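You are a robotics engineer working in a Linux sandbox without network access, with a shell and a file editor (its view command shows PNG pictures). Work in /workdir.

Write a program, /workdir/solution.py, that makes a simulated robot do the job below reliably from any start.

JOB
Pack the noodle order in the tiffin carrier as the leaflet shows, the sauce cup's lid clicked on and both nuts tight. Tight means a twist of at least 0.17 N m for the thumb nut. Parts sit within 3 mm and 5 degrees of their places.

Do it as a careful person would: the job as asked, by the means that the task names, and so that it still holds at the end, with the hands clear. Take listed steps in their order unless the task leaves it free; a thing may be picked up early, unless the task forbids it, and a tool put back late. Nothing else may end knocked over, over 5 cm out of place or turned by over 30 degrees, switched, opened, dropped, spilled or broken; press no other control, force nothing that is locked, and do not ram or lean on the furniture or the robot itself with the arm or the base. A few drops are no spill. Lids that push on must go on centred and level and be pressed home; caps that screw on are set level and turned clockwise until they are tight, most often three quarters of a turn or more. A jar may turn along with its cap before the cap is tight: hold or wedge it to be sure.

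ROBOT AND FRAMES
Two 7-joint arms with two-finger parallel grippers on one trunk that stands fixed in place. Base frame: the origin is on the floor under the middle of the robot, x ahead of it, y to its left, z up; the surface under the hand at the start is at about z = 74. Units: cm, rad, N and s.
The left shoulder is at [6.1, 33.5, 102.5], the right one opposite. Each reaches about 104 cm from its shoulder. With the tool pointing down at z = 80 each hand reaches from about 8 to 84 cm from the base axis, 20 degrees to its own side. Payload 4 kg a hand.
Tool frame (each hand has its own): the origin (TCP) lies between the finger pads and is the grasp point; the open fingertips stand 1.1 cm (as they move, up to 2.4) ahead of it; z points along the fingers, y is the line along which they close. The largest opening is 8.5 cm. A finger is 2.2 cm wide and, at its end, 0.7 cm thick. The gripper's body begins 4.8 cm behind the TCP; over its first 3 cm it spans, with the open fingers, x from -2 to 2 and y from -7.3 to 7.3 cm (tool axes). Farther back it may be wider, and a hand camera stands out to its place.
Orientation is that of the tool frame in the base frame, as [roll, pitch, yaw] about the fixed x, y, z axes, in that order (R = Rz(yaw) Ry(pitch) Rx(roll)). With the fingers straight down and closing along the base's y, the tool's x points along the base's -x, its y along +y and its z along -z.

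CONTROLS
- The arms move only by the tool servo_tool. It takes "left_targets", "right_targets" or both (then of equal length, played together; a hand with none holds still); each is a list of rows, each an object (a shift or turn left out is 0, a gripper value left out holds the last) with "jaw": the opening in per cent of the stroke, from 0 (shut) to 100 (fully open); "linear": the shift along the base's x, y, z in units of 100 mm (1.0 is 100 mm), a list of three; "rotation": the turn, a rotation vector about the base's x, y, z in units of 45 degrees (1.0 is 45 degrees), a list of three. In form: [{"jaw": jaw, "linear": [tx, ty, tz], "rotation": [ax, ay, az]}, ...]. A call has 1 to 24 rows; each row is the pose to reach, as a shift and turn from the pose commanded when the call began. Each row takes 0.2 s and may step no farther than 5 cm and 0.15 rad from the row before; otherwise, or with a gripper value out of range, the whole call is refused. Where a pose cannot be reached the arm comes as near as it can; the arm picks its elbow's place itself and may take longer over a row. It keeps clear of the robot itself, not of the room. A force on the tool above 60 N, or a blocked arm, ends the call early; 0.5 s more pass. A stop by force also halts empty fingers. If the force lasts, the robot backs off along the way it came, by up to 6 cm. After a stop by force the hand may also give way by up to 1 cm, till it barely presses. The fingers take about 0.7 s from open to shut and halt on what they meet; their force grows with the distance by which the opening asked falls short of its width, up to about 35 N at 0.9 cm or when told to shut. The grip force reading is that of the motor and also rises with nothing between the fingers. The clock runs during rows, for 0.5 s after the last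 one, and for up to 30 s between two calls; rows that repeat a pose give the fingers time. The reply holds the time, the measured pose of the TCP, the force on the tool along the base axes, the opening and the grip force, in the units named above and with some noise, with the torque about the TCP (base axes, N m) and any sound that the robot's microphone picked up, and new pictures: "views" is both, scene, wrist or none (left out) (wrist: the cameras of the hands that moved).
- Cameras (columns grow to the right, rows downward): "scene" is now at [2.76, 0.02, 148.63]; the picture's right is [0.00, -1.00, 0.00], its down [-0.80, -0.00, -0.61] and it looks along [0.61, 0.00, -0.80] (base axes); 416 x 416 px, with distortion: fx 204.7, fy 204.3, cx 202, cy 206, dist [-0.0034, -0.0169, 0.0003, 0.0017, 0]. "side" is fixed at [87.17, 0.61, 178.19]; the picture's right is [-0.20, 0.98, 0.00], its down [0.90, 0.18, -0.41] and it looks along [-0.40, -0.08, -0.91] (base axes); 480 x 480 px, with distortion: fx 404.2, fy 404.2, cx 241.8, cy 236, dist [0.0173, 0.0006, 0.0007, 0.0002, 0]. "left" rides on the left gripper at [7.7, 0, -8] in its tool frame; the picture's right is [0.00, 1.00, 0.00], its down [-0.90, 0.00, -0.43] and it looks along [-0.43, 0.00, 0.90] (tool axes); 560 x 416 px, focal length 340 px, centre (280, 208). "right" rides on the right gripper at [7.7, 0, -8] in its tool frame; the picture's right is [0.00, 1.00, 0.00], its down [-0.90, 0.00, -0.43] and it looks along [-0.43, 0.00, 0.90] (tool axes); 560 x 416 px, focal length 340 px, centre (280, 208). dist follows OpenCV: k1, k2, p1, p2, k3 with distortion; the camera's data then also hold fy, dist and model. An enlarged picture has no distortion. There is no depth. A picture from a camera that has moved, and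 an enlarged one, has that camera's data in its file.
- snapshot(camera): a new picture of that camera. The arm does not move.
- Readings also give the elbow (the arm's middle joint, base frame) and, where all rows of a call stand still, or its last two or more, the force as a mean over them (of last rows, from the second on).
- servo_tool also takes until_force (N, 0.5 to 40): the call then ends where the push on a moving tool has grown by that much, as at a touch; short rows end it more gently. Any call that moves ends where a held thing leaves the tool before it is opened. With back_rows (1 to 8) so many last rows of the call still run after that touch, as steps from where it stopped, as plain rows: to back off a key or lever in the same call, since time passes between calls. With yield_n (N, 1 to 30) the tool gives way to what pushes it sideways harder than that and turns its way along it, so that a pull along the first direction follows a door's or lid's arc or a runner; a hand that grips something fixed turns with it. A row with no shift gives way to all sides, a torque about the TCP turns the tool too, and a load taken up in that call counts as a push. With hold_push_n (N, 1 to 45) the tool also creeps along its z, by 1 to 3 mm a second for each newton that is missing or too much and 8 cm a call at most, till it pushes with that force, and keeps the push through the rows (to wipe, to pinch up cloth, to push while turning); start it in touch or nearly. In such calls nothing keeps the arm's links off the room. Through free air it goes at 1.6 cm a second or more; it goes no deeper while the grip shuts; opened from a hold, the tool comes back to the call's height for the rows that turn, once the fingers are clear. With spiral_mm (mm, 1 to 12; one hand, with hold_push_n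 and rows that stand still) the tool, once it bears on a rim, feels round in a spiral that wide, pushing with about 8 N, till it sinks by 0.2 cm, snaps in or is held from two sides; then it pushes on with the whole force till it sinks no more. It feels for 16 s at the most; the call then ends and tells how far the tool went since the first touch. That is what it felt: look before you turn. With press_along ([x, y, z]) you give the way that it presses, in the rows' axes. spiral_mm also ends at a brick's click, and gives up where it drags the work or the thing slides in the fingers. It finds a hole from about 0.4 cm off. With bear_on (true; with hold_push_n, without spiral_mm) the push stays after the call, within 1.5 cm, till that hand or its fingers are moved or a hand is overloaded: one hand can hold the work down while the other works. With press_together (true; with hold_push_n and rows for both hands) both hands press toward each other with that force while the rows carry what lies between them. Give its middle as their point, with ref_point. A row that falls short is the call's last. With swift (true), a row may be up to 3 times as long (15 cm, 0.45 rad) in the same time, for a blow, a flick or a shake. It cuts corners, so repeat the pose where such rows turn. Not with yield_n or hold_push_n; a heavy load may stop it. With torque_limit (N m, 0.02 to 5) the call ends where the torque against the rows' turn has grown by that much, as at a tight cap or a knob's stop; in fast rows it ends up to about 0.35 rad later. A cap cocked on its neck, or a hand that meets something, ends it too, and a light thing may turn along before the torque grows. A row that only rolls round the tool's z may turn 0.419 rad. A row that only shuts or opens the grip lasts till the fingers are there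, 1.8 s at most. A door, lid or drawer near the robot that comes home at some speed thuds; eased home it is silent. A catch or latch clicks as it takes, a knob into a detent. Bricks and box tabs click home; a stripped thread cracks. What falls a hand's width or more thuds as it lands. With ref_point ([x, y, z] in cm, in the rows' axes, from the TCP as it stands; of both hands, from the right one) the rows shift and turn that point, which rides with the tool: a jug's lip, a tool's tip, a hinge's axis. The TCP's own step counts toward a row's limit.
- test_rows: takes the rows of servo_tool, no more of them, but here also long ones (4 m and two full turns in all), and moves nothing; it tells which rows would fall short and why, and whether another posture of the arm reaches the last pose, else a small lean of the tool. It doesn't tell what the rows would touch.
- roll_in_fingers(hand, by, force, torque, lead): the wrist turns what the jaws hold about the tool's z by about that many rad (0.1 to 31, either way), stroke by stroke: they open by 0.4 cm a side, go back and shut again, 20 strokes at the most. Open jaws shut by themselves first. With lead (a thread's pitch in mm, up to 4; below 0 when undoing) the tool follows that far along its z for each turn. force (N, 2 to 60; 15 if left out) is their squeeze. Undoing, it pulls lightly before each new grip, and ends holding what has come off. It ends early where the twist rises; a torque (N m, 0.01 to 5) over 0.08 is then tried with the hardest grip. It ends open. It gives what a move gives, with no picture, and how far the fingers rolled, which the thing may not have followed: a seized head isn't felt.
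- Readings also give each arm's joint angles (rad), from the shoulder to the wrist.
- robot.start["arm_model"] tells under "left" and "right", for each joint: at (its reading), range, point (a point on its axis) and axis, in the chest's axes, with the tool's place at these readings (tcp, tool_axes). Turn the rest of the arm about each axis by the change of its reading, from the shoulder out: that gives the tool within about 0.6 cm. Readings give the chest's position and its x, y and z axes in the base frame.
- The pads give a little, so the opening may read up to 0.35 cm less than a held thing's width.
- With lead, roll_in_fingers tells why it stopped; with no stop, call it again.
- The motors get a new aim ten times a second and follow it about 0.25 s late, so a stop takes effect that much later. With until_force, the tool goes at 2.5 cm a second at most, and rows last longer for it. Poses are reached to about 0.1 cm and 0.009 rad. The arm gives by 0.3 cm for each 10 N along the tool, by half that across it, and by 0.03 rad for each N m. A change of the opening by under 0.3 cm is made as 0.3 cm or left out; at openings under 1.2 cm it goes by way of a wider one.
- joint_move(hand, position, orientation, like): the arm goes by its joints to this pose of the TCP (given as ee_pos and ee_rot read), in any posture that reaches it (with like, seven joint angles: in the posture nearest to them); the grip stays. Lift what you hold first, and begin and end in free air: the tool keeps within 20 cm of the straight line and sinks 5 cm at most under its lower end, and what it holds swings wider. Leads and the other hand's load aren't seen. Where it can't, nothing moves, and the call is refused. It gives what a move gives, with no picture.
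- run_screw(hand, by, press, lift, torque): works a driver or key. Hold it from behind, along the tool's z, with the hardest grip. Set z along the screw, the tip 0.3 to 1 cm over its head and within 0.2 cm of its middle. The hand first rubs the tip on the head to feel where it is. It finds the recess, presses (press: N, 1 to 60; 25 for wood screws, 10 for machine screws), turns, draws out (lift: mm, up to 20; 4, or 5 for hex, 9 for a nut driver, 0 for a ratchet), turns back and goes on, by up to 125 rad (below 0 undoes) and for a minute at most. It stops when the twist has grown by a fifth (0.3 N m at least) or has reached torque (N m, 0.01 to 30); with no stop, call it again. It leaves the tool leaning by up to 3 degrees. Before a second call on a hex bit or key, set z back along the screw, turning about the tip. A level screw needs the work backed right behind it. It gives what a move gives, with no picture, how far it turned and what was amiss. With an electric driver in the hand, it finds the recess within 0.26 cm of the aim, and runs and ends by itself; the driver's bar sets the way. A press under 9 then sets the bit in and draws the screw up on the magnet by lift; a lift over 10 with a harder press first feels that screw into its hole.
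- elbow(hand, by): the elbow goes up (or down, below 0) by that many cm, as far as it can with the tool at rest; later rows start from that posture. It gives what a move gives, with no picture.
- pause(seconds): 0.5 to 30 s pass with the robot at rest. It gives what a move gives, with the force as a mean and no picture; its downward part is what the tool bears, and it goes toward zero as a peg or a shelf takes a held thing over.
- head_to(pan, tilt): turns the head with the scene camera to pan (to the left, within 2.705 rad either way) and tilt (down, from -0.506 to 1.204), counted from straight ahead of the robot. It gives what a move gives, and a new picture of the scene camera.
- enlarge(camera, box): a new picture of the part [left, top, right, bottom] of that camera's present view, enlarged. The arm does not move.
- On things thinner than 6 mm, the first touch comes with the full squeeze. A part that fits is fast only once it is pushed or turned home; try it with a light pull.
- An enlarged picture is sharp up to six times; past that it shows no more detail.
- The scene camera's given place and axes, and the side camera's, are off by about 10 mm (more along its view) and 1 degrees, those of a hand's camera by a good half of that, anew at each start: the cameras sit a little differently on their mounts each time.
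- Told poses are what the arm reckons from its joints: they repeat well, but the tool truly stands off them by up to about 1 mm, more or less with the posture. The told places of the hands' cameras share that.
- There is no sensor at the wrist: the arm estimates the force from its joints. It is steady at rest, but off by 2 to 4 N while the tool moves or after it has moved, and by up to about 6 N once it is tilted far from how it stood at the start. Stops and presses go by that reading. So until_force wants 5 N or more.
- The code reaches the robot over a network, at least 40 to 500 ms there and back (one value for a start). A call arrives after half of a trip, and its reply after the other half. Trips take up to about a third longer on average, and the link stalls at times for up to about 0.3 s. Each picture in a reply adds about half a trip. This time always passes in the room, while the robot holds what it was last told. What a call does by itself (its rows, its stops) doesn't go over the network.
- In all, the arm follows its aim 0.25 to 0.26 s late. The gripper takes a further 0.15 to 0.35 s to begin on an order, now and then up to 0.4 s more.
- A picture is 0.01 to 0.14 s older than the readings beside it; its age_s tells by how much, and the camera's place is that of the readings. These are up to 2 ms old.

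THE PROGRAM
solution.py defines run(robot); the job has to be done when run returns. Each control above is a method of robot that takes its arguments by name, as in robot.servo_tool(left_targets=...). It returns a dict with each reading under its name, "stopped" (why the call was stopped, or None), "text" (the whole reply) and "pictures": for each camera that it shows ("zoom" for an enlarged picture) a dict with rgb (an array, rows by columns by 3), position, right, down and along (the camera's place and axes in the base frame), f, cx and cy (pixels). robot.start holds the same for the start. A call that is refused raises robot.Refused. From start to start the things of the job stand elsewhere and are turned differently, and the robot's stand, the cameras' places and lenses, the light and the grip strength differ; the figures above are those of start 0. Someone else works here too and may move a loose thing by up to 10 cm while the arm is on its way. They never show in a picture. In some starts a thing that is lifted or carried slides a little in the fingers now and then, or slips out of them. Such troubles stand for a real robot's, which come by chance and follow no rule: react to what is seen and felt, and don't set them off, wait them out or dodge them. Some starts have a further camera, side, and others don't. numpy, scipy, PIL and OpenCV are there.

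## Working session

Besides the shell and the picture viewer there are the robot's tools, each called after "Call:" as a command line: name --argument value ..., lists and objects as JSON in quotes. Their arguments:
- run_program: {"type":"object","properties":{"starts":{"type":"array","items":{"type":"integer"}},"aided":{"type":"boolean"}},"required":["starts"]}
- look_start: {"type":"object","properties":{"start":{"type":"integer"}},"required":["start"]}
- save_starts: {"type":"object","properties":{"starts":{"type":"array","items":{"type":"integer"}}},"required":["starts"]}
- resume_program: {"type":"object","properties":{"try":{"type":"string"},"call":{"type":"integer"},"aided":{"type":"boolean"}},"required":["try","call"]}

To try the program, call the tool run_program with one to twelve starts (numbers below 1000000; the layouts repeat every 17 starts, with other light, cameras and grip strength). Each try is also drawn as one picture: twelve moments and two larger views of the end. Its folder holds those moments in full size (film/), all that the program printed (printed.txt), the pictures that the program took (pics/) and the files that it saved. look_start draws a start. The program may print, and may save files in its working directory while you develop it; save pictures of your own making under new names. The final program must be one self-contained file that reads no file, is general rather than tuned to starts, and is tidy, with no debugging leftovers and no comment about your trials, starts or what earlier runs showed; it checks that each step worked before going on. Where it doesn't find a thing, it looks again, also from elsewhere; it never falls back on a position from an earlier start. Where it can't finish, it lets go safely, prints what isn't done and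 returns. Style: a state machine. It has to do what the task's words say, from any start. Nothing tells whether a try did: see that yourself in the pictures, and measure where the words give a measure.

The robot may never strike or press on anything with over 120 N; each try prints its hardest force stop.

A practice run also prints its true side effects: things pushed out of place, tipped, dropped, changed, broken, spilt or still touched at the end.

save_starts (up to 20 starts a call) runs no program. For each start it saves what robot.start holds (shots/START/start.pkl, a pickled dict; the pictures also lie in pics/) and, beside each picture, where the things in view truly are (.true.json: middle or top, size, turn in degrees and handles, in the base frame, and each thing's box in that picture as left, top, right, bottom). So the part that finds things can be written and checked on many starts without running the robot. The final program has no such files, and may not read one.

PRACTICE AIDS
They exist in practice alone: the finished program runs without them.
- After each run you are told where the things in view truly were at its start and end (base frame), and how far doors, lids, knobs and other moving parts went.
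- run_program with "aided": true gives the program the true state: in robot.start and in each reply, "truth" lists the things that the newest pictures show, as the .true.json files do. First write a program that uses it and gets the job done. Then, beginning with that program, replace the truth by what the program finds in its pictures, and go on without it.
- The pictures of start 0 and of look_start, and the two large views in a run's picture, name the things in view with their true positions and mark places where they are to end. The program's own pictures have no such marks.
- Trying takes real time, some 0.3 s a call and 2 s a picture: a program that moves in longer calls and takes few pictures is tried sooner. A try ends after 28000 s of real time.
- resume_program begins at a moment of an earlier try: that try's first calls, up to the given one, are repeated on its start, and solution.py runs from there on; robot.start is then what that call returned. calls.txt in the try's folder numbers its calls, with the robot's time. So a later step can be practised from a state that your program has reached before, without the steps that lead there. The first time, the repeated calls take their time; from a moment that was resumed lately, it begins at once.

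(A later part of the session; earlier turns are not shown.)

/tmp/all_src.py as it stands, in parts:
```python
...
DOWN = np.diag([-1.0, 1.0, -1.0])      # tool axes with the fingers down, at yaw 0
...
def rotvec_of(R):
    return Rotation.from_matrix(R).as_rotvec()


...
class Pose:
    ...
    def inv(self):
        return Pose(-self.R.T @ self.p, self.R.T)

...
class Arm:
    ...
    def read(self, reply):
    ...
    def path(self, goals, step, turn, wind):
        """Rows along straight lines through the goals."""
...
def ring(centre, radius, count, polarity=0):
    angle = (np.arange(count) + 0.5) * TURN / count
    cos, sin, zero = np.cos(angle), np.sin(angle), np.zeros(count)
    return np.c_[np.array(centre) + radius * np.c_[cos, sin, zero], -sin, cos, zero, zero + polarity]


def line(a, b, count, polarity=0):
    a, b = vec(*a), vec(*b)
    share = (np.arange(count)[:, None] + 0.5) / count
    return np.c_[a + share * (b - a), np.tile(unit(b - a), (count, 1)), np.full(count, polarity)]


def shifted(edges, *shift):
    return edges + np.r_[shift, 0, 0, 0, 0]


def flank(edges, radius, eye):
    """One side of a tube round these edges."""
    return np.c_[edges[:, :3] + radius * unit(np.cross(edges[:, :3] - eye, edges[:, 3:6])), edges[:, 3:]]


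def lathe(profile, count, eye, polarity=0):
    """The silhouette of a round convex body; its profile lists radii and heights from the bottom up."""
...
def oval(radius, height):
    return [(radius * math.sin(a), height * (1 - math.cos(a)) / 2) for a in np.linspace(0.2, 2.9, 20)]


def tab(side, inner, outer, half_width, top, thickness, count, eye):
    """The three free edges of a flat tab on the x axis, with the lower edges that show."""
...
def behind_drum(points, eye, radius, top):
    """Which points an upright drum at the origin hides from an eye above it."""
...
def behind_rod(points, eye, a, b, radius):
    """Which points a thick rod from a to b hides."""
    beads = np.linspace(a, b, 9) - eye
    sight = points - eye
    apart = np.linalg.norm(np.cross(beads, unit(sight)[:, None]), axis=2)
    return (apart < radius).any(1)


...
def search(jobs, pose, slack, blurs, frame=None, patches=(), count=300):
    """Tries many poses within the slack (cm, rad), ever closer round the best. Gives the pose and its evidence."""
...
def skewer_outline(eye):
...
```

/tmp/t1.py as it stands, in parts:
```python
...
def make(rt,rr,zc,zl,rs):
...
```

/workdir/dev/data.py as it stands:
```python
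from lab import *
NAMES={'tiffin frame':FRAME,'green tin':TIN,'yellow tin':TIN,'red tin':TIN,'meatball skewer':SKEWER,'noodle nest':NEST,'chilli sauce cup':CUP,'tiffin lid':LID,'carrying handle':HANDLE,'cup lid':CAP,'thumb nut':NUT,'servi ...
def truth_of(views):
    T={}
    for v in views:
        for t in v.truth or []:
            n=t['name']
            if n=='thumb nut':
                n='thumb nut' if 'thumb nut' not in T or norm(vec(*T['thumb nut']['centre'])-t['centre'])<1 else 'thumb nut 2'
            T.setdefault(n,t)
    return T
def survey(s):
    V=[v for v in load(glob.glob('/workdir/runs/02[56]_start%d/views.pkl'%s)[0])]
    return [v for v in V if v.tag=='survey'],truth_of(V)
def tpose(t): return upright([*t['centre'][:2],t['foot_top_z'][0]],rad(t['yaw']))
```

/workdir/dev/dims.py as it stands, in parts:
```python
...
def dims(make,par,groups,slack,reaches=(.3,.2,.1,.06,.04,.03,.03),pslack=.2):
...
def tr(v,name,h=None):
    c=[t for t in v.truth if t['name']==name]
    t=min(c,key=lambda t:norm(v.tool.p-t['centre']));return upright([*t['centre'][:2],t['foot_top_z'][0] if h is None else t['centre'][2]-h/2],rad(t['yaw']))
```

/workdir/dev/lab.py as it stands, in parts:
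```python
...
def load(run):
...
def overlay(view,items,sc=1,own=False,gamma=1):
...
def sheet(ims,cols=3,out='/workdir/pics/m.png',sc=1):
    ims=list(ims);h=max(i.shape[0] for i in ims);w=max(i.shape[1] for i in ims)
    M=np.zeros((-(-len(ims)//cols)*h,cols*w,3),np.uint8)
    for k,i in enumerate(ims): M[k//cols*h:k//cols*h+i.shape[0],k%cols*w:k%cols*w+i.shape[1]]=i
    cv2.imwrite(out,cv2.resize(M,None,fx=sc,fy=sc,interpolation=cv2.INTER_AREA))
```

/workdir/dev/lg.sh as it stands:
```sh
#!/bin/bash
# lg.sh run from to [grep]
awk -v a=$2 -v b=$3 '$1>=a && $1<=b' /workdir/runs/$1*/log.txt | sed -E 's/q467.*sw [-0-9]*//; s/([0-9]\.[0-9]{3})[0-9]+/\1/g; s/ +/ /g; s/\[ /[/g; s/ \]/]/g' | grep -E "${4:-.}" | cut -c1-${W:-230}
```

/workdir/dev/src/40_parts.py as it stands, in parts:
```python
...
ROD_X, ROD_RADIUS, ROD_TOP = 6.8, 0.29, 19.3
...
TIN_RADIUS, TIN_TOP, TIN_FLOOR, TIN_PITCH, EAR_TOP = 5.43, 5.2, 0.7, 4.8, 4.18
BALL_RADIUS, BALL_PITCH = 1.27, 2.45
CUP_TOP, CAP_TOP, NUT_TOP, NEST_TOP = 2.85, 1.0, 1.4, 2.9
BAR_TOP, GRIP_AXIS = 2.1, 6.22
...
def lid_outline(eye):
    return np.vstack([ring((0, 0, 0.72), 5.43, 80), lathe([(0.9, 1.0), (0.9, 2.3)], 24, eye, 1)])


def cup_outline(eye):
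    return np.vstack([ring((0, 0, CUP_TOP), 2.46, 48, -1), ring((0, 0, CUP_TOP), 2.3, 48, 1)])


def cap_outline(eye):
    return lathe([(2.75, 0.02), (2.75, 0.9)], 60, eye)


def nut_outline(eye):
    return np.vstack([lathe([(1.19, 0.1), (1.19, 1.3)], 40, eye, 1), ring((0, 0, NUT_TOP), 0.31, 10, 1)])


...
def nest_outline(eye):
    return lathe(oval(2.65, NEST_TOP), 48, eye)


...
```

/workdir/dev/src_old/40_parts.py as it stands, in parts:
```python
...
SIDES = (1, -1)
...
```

View /workdir/pics/m.png

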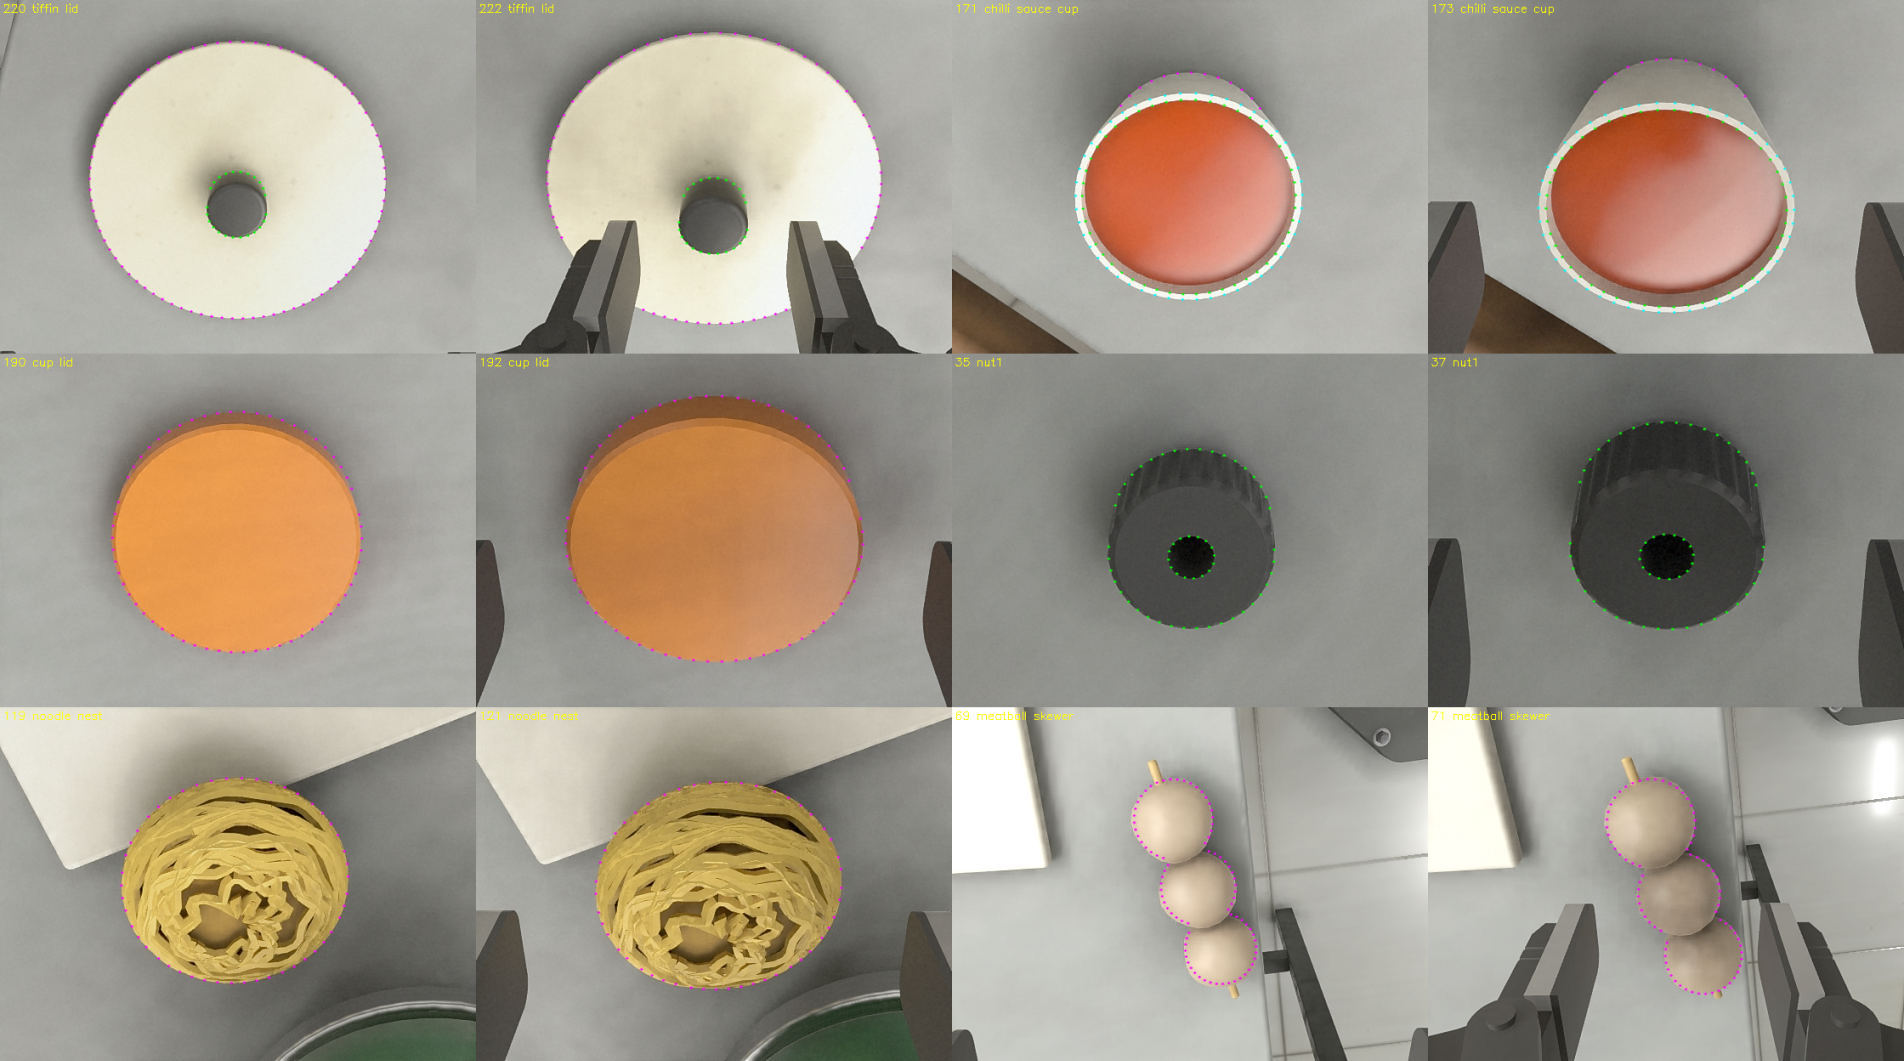

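```bash
cd /workdir/dev; cat > /tmp/t2.py <<'E'
import sys;sys.path.insert(0,'/workdir/dev')
from dims import *
V=load('016');W=load('017');U=load('014');X=load('012');ims=[]
def do(make,par,G,slack,s0=[.2,.2,.1,0,0,0],**k):
    for g in G: g[0],_=search([(make(*par),v) for v in g[1]],g[0],s0,(.15,.1,.06,.04))
    par=dims(make,par,G,slack,**k);print([g[0] for g in G]);print('  in hand',[(g[1][0].tool.inv()@g[0]).p for g in G[1:]])
    for g in G[-2:]:
        for v in g[1][-1:]: ims.append(overlay(v,[(make(*par),g[0])],gamma=.7))
S=[1,1,.3,0,0,0];SH=[1,1,.3,.0,.0,0]
print('lid');do(lambda z,z2,r,k0,k1:lambda e:np.vstack([lathe([(5.4,z2),(5.4,z)],80,e),lathe([(r,k0),(r,k1)],24,e,1)]),[.8,.6,1.0,1.1,2.3],[[tr(V[84],'tiffin lid'),V[84:86]],[tr(V[86],'tiffin lid'),V[86:87]]],SH)
print('cup');do(lambda r,rb,zb:lambda e:np.vstack([ring((0,0,2.82),2.45,48,-1),ring((0,0,2.82),r,48,1),(lambda E:E[E[:,2]<1])(lathe([(rb,zb),(2.4,2.7)],40,e))]),[2.3,2.05,.0],[[tr(V[67],'chilli sauce cup'),V[67:69]],[tr(V[69],'chilli sauce cup'),V[69:70]]],SH)
print('cap');do(lambda z1,r2,z2:lambda e:lathe([(2.75,0),(2.75,z1),(r2,z2)],60,e),[.8,2.65,1],[[tr(V[74],'cup lid'),V[74:76]],[tr(V[76],'cup lid'),V[76:77]]],SH)
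print('nut');do(lambda z0,z1,r2,r,zt:lambda e:np.vstack([lathe([(1.2,z0),(1.2,z1),(r2,zt)],40,e,1),ring((0,0,zt),r,16,1)]),[.0,1.25,1.1,.33,1.4],[[tr(W[15],'thumb nut'),W[15:17]],[tr(W[17],'thumb nut'),W[17:18]],[tr(W[19],'thumb nut'),W[19:20]]],SH)
print('nest');do(lambda R,h:lambda e:lathe(oval(R,h),48,e),[2.65,2.9],[[tr(V[47],'noodle nest',2.9),V[47:49]],[tr(V[49],'noodle nest',2.9),V[49:50]]],[1,1,.1,.3,.3,0],[.2,.2,.1,.2,.2,0])
import lab
def mk(r,p):
    def o(e):
        lab.BALL_RADIUS=r;lab.BALL_PITCH=p;return shifted(skewer_outline(e),0,0,1.3-r)
    return o
print('skewer');do(mk,[1.33,2.45],[[tr(V[27],'meatball skewer'),V[27:29]],[tr(V[29],'meatball skewer'),V[29:30]]],[1,1,.03,0,.1,.1],[.2,.2,.03,0,0,.05])
sheet(ims,4,sc=.85)
E
python3 /tmp/t2.py; for n in 'tiffin lid' 'chilli sauce cup' 'cup lid' 'noodle nest' 'meatball skewer'; do grep -A12 "fit $n" ../runs/016*/log.txt | grep -E "late fit|servo" | head -5 | cut -c1-110; done
```

```text
lid
par [0.8   0.57  1.029 1.146 2.255] support 0.99
[<44.40 -24.70 73.99 yaw 158.0 tilt 0.0>, <44.46 -24.74 77.96 yaw 158.0 tilt 0.0>]
  in hand [array([ 0.042, -0.006,  3.567])]
cup
par [2.306 2.049 0.016] support 0.98
[<52.02 -41.47 73.96 yaw -110.0 tilt 0.0>, <51.99 -41.48 77.93 yaw -109.0 tilt 0.0>]
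  in hand [array([-0.004, -0.003,  3.148])]
cap
par [0.829 2.732 0.942] support 0.99
[<75.40 -33.61 73.90 yaw 173.0 tilt 0.0>, <75.36 -33.63 77.91 yaw 173.0 tilt 0.0>]
  in hand [array([-0.081, -0.013,  2.218])]
nut
par [0.02  1.269 1.1   0.338 1.357] support 1.00
[<67.82 -37.92 73.88 yaw -28.0 tilt 0.0>, <67.80 -38.02 77.96 yaw -28.0 tilt 0.0>, <61.42 -11.88 97.36 yaw -31.0 tilt 0.0>]
  in hand [array([-0.18 , -0.01 ,  2.793]), array([-0.151, -0.006,  2.732])]
nest
par [2.679 3.034] support 0.95
[<50.86 -5.92 74.44 yaw -115.4 tilt 9.8>, <50.83 -6.10 78.24 yaw -115.6 tilt 9.1>]
  in hand [array([-0.079, -0.152,  3.174])]
skewer
par [1.333 2.544] support 0.84
[<37.09 12.07 74.01 yaw -78.9 tilt 0.2>, <36.98 12.10 78.00 yaw -79.2 tilt 0.9>]
  in hand [array([-0.026,  0.057,  3.353])]
 221  351.3 r servo [ 44.43 -24.71  79.43] yaw -67.1 lean [-0.11 -0.02] F [ 1.13  0.21 -1.08] Tz 0.20 op 4.19 
 222  351.3 late fit <44.42 -24.75 74.02 yaw 158.0 tilt 0.0> 0.813953488372093
 223  352.9 r servo [ 44.47 -24.74  77.53] yaw -66.6 lean [-0.09 -0.08] F [0.6 0.2 0.1] Tz 0.03 op 4.19 0.1 q4
 224  355.3 r servo [ 44.48 -24.74  77.54] yaw -66.6 lean [-0.09 -0.08] F [0.71 0.29 0.18] Tz 0.01 op 2.03 22.
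 225  356.8 r servo [ 44.48 -24.77  81.53] yaw -66.6 lean [-0.09 -0.08] F [-0.8 -1.1 -1.9] Tz -0.11 op 2.03 22
 172  279.3 r servo [ 52.08 -41.41  79.18] yaw -49.8 lean [-0.15 -0.  ] F [ 1.25 -0.96 -0.7 ] Tz 0.06 op 6.91 
 173  279.3 late fit <52.04 -41.48 73.89 yaw -110.0 tilt 0.0> 1.0
 174  281.0 r servo [ 51.99 -41.46  77.08] yaw -50.3 lean [-0.13  0.16] F [-1.  -0.3  1.3] Tz 0.00 op 6.91 0.1
 175  287.5 r servo [ 51.99 -41.45  77.09] yaw -50.3 lean [-0.13  0.16] F [-0.96 -0.32  1.67] Tz -0.01 op 4.8 
 176  289.1 r servo [ 52.   -41.47  81.08] yaw -50.3 lean [-0.13  0.16] F [-0.2 -3.  -0.6] Tz -0.05 op 4.8 4.1
 191  309.6 r servo [ 75.41 -33.6   77.16] yaw -67.0 lean [ 0.01 -0.02] F [ 1.3  -0.98 -0.5 ] Tz 0.02 op 7.52 
 192  309.6 late fit <75.40 -33.57 73.95 yaw 173.0 tilt 0.0> 1.0
 193  310.9 r servo [ 75.4  -33.5   76.07] yaw -67.0 lean [ 0.01 -0.02] F [ 0.9 -0.3  1.3] Tz -0.08 op 7.52 0.
 194  317.4 r servo [ 75.4  -33.51  76.16] yaw -67.0 lean [ 0.01 -0.02] F [-0.19 -1.13  1.32] Tz -0.01 op 5.47
 195  319.0 r servo [ 75.34 -33.55  80.13] yaw -67.0 lean [ 0.01 -0.02] F [-0.1 -1.6 -1.4] Tz 0.22 op 5.47 5.4
 120  201.4 r servo [50.94 -5.93 79.64] yaw -25.9 lean [ 0.03 -0.01] F [ 0.9  -1.62 -1.44] Tz -0.04 op 7.2 0.1
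 121  201.4 late fit <50.90 -5.93 74.38 yaw -116.0 tilt 0.0> 0.625
 122  203.3 r servo [50.86 -6.01 77.44] yaw -25.9 lean [ 0.03 -0.01] F [ 0.5 -0.8  0. ] Tz -0.08 op 7.2 0.1 q4
 123  205.7 r servo [50.9  -5.91 77.52] yaw -25.9 lean [ 0.03 -0.01] F [-0.02 -0.89  1.31] Tz -0.10 op 5.15 6.
 124  207.2 r servo [50.83 -5.93 81.41] yaw -26.0 lean [-0.02  0.01] F [ 1.3 -0.5 -0.8] Tz -0.15 op 5.15 5.8 q
  70  126.2 l servo [37.07 12.05 79.61] yaw 82.7 lean [ 0.1  -0.11] F [ 1.79 -1.84 -0.41] Tz 0.02 op 4.51 0.1 
  71  126.2 late fit <37.04 12.05 74.09 yaw -77.7 tilt 0.0> 0.5384615384615384
  72  128.0 l servo [37.03 12.03 77.31] yaw 83.7 lean [ 0.1 -0.1] F [-1.  -2.4  1.2] Tz 0.10 op 4.51 0.0 q467 
  73  130.2 l servo [37.03 12.03 77.34] yaw 84.2 lean [ 0.1 -0.1] F [-0.75 -1.84  1.02] Tz 0.04 op 2.56 10.1 q
  74  131.7 l servo [37.03 12.06 81.35] yaw 84.2 lean [ 0.1 -0.1] F [ 0.4 -1.6 -0.9] Tz -0.01 op 2.56 10.5 q46
```

View /workdir/pics/m.png

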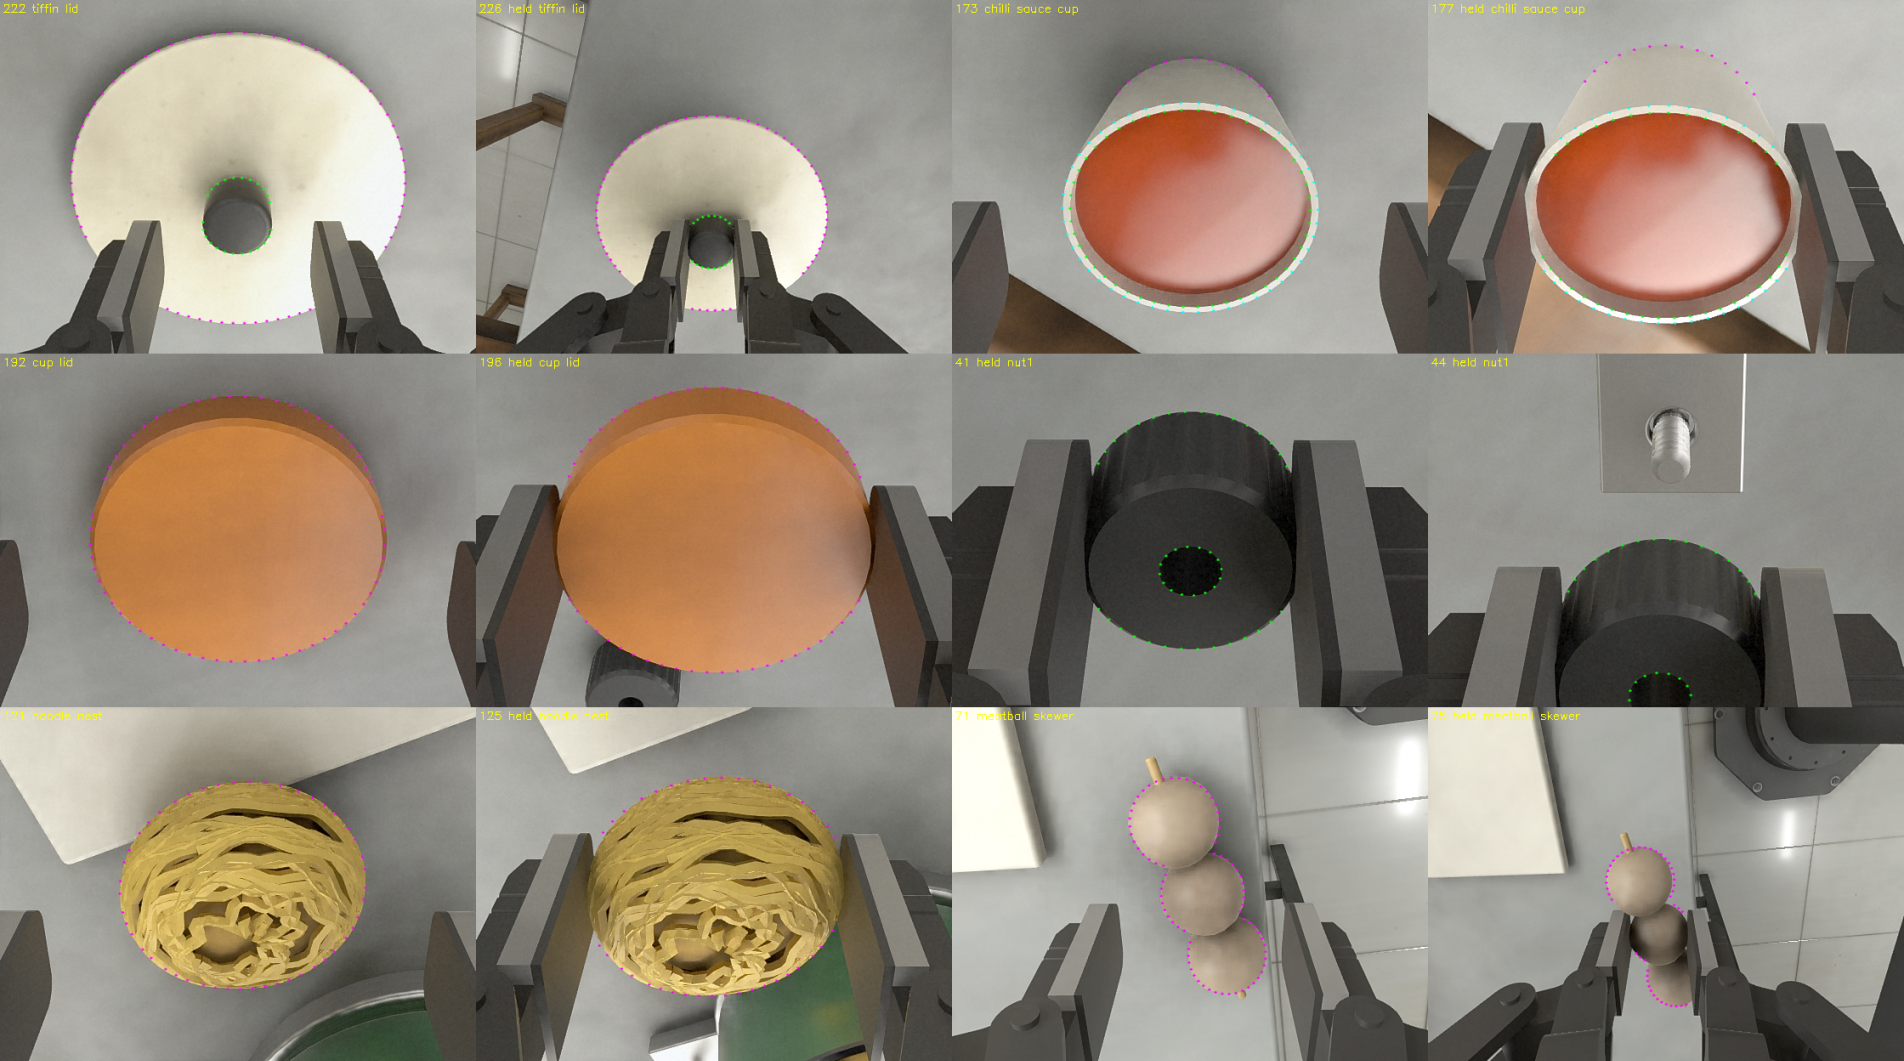

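```bash
cd /workdir/dev; python3 - <<'E'
s=open('/workdir/dev/src/40_parts.py').read()
s=s.replace("BALL_RADIUS, BALL_PITCH = 1.27, 2.45","BALL_RADIUS, BALL_PITCH = 1.33, 2.54")
s=s.replace("2.85, 1.0, 1.4, 2.9","2.82, 1.0, 1.37, 2.95")
s=s.replace("np.vstack([ring((0, 0, 0.72), 5.43, 80), lathe([(0.9, 1.0), (0.9, 2.3)], 24, eye, 1)])","np.vstack([lathe([(5.4, 0.57), (5.4, 0.8)], 80, eye), lathe([(1.03, 1.15), (1.03, 2.26)], 24, eye, 1)])")
s=s.replace("    return np.vstack([ring((0, 0, CUP_TOP), 2.46, 48, -1), ring((0, 0, CUP_TOP), 2.3, 48, 1)])","    wall = lathe([(2.05, 0), (2.4, 2.7)], 32, eye)\n    return np.vstack([ring((0, 0, CUP_TOP), 2.45, 48, -1), ring((0, 0, CUP_TOP), 2.31, 48, 1), wall[wall[:, 2] < 1]])")
s=s.replace("lathe([(2.75, 0.02), (2.75, 0.9)], 60, eye)","lathe([(2.75, 0), (2.75, 0.85), (2.68, CAP_TOP)], 60, eye)")
s=s.replace("np.vstack([lathe([(1.19, 0.1), (1.19, 1.3)], 40, eye, 1), ring((0, 0, NUT_TOP), 0.31, 10, 1)])","np.vstack([lathe([(1.2, 0), (1.2, 1.27), (1.1, NUT_TOP)], 40, eye, 1), ring((0, 0, NUT_TOP), 0.34, 10, 1)])")
s=s.replace("oval(2.65, NEST_TOP)","oval(2.68, NEST_TOP)")
open('/workdir/dev/src/40_parts.py','w').write(s)
E
cat > /tmp/t2.py <<'E'
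import sys;sys.path.insert(0,'/workdir/dev')
from dims import *
V=load('016');W=load('017');U=load('015');ims=[]
def same(vs):
    for v in vs[1:]: v.tool=vs[0].tool
    return vs
def do(make,par,G,slack,s0,**k):
    for g in G: g[0],_=search([(make(*par),v) for v in g[1]],g[0],s0,(.15,.1,.06,.04))
    par=dims(make,par,G,slack,**k);print([g[0] for g in G]);print('  in hand',[((g[1][0].tool.inv()@g[0]).p,rotvec_of((g[1][0].tool.inv()@g[0]).R@DOWN).round(3)) for g in G])
    for g in G:
        for v in g[1]: ims.append(overlay(v,[(make(*par),g[0])],gamma=.8))
def tin(rho,z,hr,out,hw,th,hw2):
    def o(eye):
        rim=np.vstack([flank(ring((0,0,5.05),5.28,72,s),s*rho,eye) for s in SIDES])
        E=[]
        for s in SIDES:
            t=tab(s,5.9,out,hw,z,th,12,eye);t2=tab(s,5.9,out+hw2,hw+hw2,z,th,12,eye);t[36:]=t2[36:];E+=[ring((s*ROD_X,0,z),hr,20),t]
        ears=np.vstack(E);return np.vstack([rim,ears[~behind_drum(ears[:,:3],eye,5.5,5.3)]])
    return o
G=[[tr(V[i],n),same([V[i],V[i+1]])] for i,n in((20,'green tin'),(40,'yellow tin'),(60,'red tin'))]
do(tin,[.147,4.18,.425,7.9,1.1,.25,0],G,[.1,.1,.2,.02,.02,.05],[.05,.05,.05,0,0,.01],reaches=(.1,.06,.04,.03,.03,.02))
def han(z,hr,out,hw,th,gr):
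    def o(eye):
        bar=np.vstack([e for s in SIDES for e in(ring((s*ROD_X,0,z),hr,16),tab(s,3.6,out,hw,z,th,10,eye))])
        bar=bar[~behind_rod(bar[:,:3],eye,(-3,0,GRIP_AXIS),(3,0,GRIP_AXIS),.85)];g=line((-2,0,GRIP_AXIS),(2,0,GRIP_AXIS),14)
        return np.vstack([bar]+[flank(g,s*gr,eye) for s in SIDES])
    return o
G=[[tr(W[3],'carrying handle'),W[3:5]],[tr(W[6],'carrying handle'),same([W[6],W[7],W[8]])]]
do(han,[2.1,.38,8,1.19,.25,.78],G,[.3,.3,.05,.01,.03,.05],[.1,.1,.03,0,0.01,.01],reaches=(.1,.06,.04,.03,.03,.02))
sheet(ims,4,sc=.85)
E
python3 /tmp/t2.py
```

```text
par [0.144 4.198 0.457 7.87  1.049 0.318 0.077] support 0.94
[<61.84 -5.21 93.07 yaw 86.6 tilt 0.4>, <61.80 -5.18 93.13 yaw 87.5 tilt 0.3>, <61.68 -5.25 93.11 yaw 86.7 tilt 0.1>]
  in hand [(array([-0.011, -5.166,  4.504]), array([-0.006, -0.   ,  0.   ])), (array([-0.001,  5.134,  4.415]), array([ 0.002, -0.015,  3.141])), (array([-0.001,  5.139,  4.382]), array([-0.009,  0.013, -3.135]))]
par [2.088 0.398 7.994 1.189 0.25  0.789] support 0.99
[<65.46 33.59 73.98 yaw 30.9 tilt 0.1>, <61.94 -5.14 94.21 yaw -93.5 tilt 1.0>]
  in hand [(array([-2.151,  0.024, 15.789]), array([-0.549,  0.008,  3.092])), (array([-2.104, -0.083,  6.76 ]), array([ 0.561,  0.022, -3.088]))]
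```

View /workdir/pics/m.png

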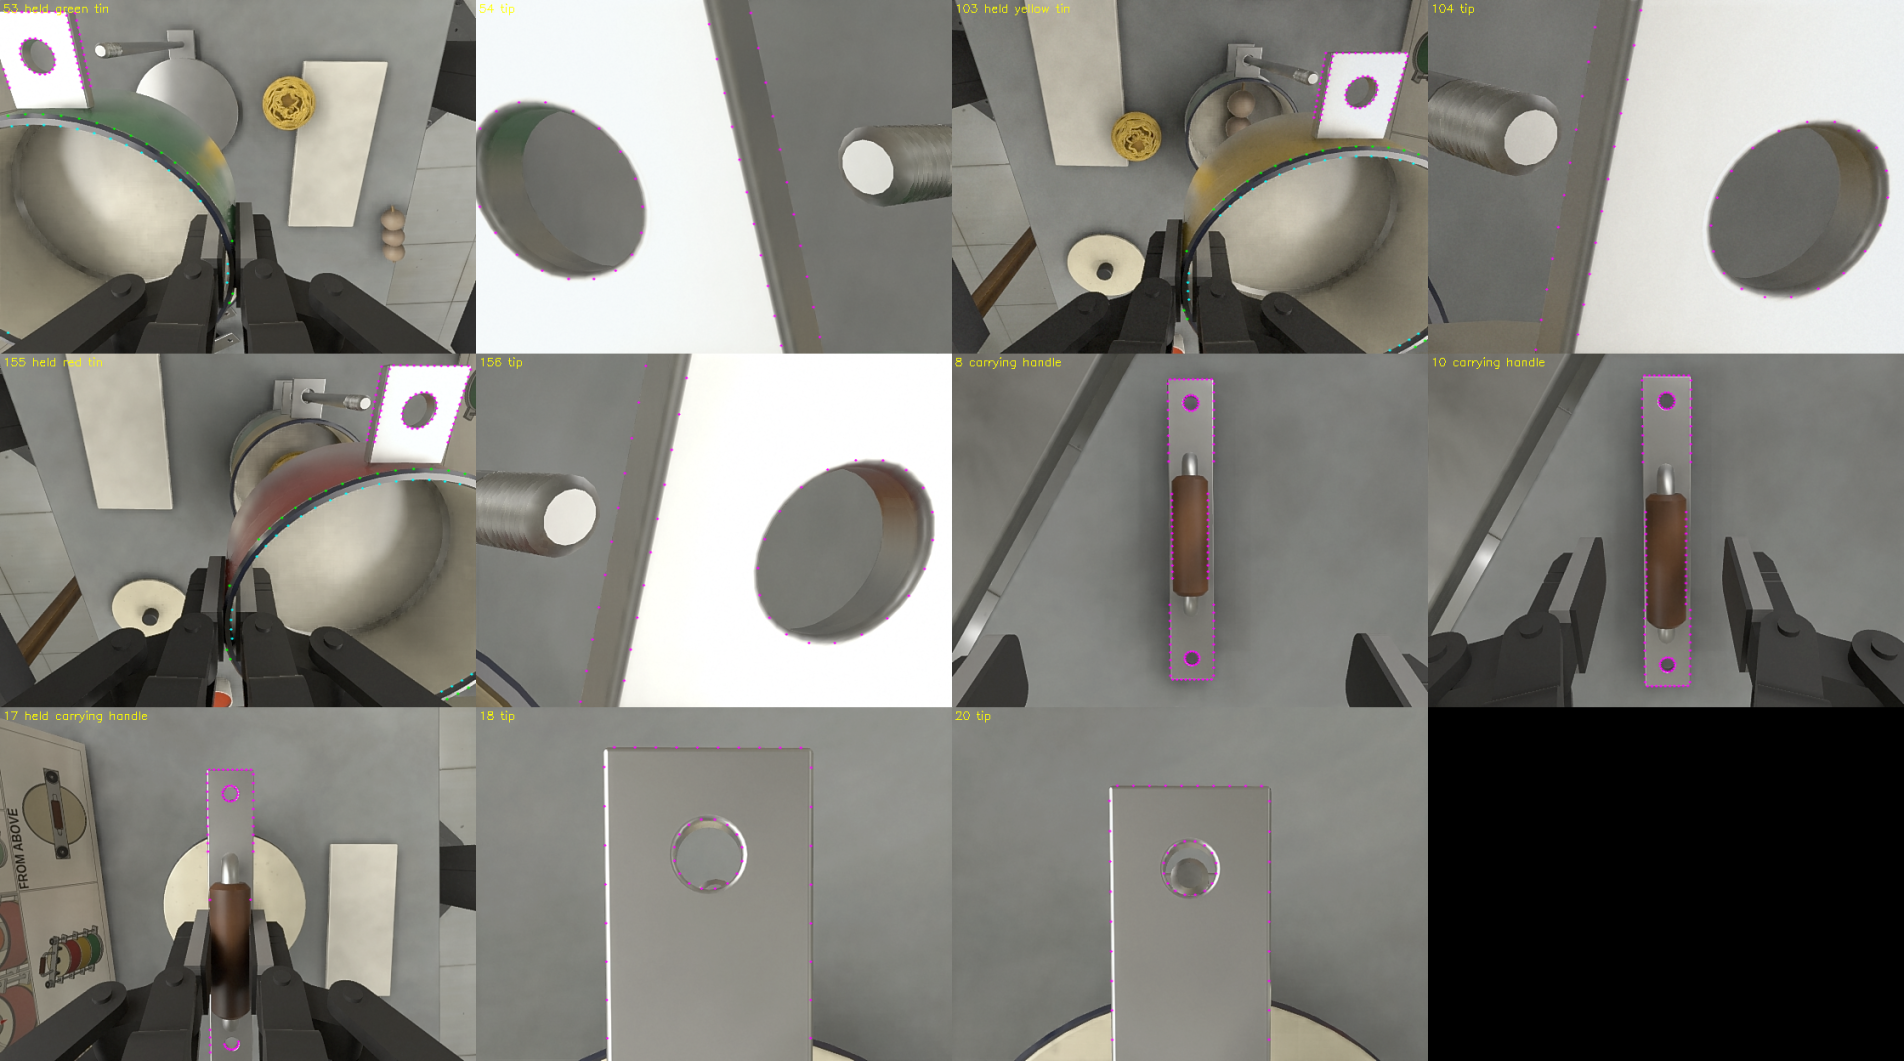

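```bash
cd /workdir/dev; W=260 ./lg.sh 024 0 200 | cut -c1-250 | grep -v pause | head -50; grep -h roll ../runs/01[89]*/log.txt ../runs/02[0-3]*/log.txt | sed -E 's/q467.*sw [-0-9]*//' | cut -c1-330 | tail -12; cat > /tmp/t1.py <<'E'
import sys;sys.path.insert(0,'/workdir/dev')
from data import *
import collections
O=collections.defaultdict(list)
for s in range(17,34):
    V,T=survey(s)
    for n,t in T.items():
        if n.replace(' 2','') not in NAMES and n!='leaflet': O[n].append([*t['centre'][:2],t['foot_top_z'][1],max(t['size'][:2])])
for n,a in O.items(): print(n,np.min(a,0),np.max(a,0))
E
python3 /tmp/t1.py
```

```text
 1 595.7 r servo [61.38 -12.15 96.99] yaw -134.6 lean [0.27 -0.14] F [1. -1.1 0.8] Tz 0.07 op 3.52 0.0 
 2 599.1 r servo [61.3 -12.18 97.02] yaw -39.8 lean [-0. -0.15] F [-0.2 -1.8 -0.4] Tz -0.12 op 3.52 0.0 
 3 600.8 r servo [61.3 -12.1 94.9] yaw -39.9 lean [-0. -0.15] F [-0.5 -0.2 0.4] Tz 0.10 op 3.52 0.0 
 3 600.8 <62.35 2.66 94.97 yaw 86.0 tilt 151.4> 9.325
 4 605.2 l servo [52.64 20.66 107.96] yaw -173.0 lean [-15.88 1.31] F [1.2 -1.1 0.6] Tz -0.16 op 2.96 0.1 
 5 608.5 l servo [62.58 5.59 100.21] yaw -94.1 lean [-28.46 2.08] F [2.3 -0.7 -1.1] Tz -0.23 op 2.96 0.0 
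 7 610.8 l servo [62.3 2.62 95.01] yaw -94.1 lean [-28.46 2.08] F [0.4 -0.9 0.3] Tz -0.08 op 2.96 0.0 
 8 613.0 l servo [62.34 2.64 95.02] yaw -94.1 lean [-28.47 1.95] F [1.09 -1.02 0.24] Tz 0.02 op 0.56 20.8 
 10 615.3 r servo [61.35 -12.12 94.83] yaw -40.2 lean [0.17 0.15] F [0.62 0.65 -0.75] Tz 0.04 op 2.4 21.9 
 11 616.2 r servo [61.37 -12.11 94.83] yaw -68.6 lean [0.34 0.23] F [2.4 3.4 0.6] Tz -0.16 op 2.4 22.0 
 13 617.4 TURN tool -68.6 [-94.0, 167.0] [-0.16 -0.16] -0.16 2.4
 14 618.4 r servo [61.37 -12.11 94.83] yaw -97.4 lean [0.41 0.04] F [1.8 2. -2.2] Tz -0.14 op 2.4 21.6 
 16 619.5 TURN tool -97.5 [-94.0, 139.0] [-0.14 -0.14] -0.14 2.4
 17 620.5 r servo [61.24 -12.16 94.85] yaw -126.0 lean [0.21 0.1] F [1.2 2.5 -1.5] Tz -0.10 op 2.4 21.5 
 19 621.7 TURN tool -126.1 [-95.0, 110.0] [-0.1 -0.12] -0.11 2.4
 20 625.9 r servo [61.39 -12.19 94.83] yaw -160.3 lean [0.09 0.03] F [0.6 2.9 -4.5] Tz 0.06 op 2.4 21.7 
 22 627.0 TURN tool -160.3 [-94.0, 76.0] [0.06 0.03] 0.04 2.4
 23 630.8 r servo [61.37 -12.21 94.88] yaw 165.2 lean [0.12 0.09] F [0.1 2.4 -4.7] Tz -0.03 op 2.4 21.5 
 25 631.9 TURN tool 165.2 [-94.0, 42.0] [-0.03 -0.02] -0.03 2.4
 26 635.2 r servo [61.36 -12.2 94.94] yaw 131.1 lean [0.14 -0.16] F [0.3 0.6 -4.3] Tz 0.03 op 2.4 22.3 
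 28 636.4 TURN tool 131.0 [-94.0, 8.0] [0.03 0.01] 0.02 2.4
 29 640.6 r servo [61.34 -12.2 95.] yaw 96.6 lean [-0.17 -0.05] F [0. -1.7 -2.] Tz -0.03 op 2.37 22.3 
 31 641.7 TURN tool 96.6 [-94.0, -18.0] [-0.03 -0.05] -0.04 2.37
 32 643.4 r servo [61.41 -12.21 94.96] yaw 84.9 lean [-0.28 0.06] F [3.2 -2. -0.5] Tz -0.17 op 2.27 22.2 stopped in row 5 (right hand): the torque grew by the amount asked; the commanded pose is now the measured one
 34 644.6 TURN tool 84.8 [-94.0, -23.0] [-0.17 -0.11] -0.14 2.27
 35 646.6 r servo [61.18 -12.18 94.9] yaw 76.0 lean [-0.56 0.35] F [3.6 0.6 0.6] Tz 0.05 op 2.32 22.2 stopped in row 4 (right hand): the torque grew by the amount asked; the commanded pose is now the measured one
 37 647.7 TURN tool 76.1 [-95.0, -29.0] [0.05 0.05] 0.05 2.32
 38 649.0 r servo [61.19 -12.09 94.89] yaw 71.0 lean [-0.69 0.46] F [0.6 -1.7 1.3] Tz 0.10 op 2.37 21.4 stopped in row 3 (right hand): the torque grew by the amount asked; the commanded pose is now the measured one
 40 650.1 TURN tool 71.0 [-95.0, -31.0] [0.1 0.13] 0.12 2.37
 41 651.1 r servo [61.27 -12.08 94.89] yaw 60.2 lean [-0.55 0.88] F [-2.7 -0.3 -0.2] Tz 0.24 op 2.4 21.5 
 43 652.2 TURN tool 60.1 [-95.0, -31.0] [0.24 0.2] 0.22 2.4
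 44 653.2 r servo [61.39 -12.16 94.91] yaw 48.4 lean [-0.39 0.77] F [-1.7 0.3 -0.8] Tz 0.08 op 2.37 22.2 
 46 654.4 TURN tool 48.4 [-95.0, -30.0] [0.08 0.06] 0.07 2.37
 47 655.3 r servo [61.25 -12.24 94.91] yaw 37.2 lean [-0.16 1.03] F [-3.9 -0.3 0.3] Tz 0.44 op 2.32 21.6 
 49 656.5 TURN tool 37.1 [-95.0, -32.0] [0.44 0.41] 0.42 2.32
   5  461.6 r roll_ [ 61.41 -12.07  95.85] yaw 85.2 lean [0.02 0.21] F [ 0.42 -1.04 -0.8 ] Tz -0.01 op 3.65 0.0  fingers rolled: 6.301 | strokes: 3
   8  520.1 r roll_ [ 61.36 -12.11  95.75] yaw 82.6 lean [ 0.6  -0.29] F [ 2.27 -0.89  0.9 ] Tz -0.10 op 3.52 0.1  fingers rolled: 12.601 | strokes: 5
   1  591.9 r roll_ [ 61.37 -12.16  95.58] yaw 123.0 lean [ 0.54 -0.1 ] F [ 0.51 -1.21 -0.03] Tz -0.04 op 3.52 0.0  fingers rolled: 14.992 | strokes: 6
   4  627.0 r roll_ [ 61.36 -12.16  95.53] yaw 129.4 lean [0.51 0.01] F [ 1.   -0.3  -0.86] Tz -0.01 op 3.47 0.0  fingers rolled: 3.752 | strokes: 5 | stopped: the twist at the wrist rose to the torque asked for
handle board [ 28.7 -74.3  86.8  19.8] [ 38.7 -69.3  86.8  19.8]
table number [ 23.7 -74.3  82.8   5.6] [ 33.7 -69.3  82.8   5.6]
tomato sauce bottle [ 13.  -66.3  87.    4.6] [ 23.  -61.3  87.    4.6]
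slotted stand [ 26.5 -74.3  77.   12. ] [ 36.5 -69.3  77.   12. ]
gear guard [74.5 58.4 87.4  8.8] [84.5 63.4 87.4  8.8]
noodle tray [57.  61.5 75.8 14. ] [67.  66.5 75.8 14. ]
chilli sauce bottle [ 18.  -74.8  87.    4.6] [ 18.  -69.8  87.    4.6]
```

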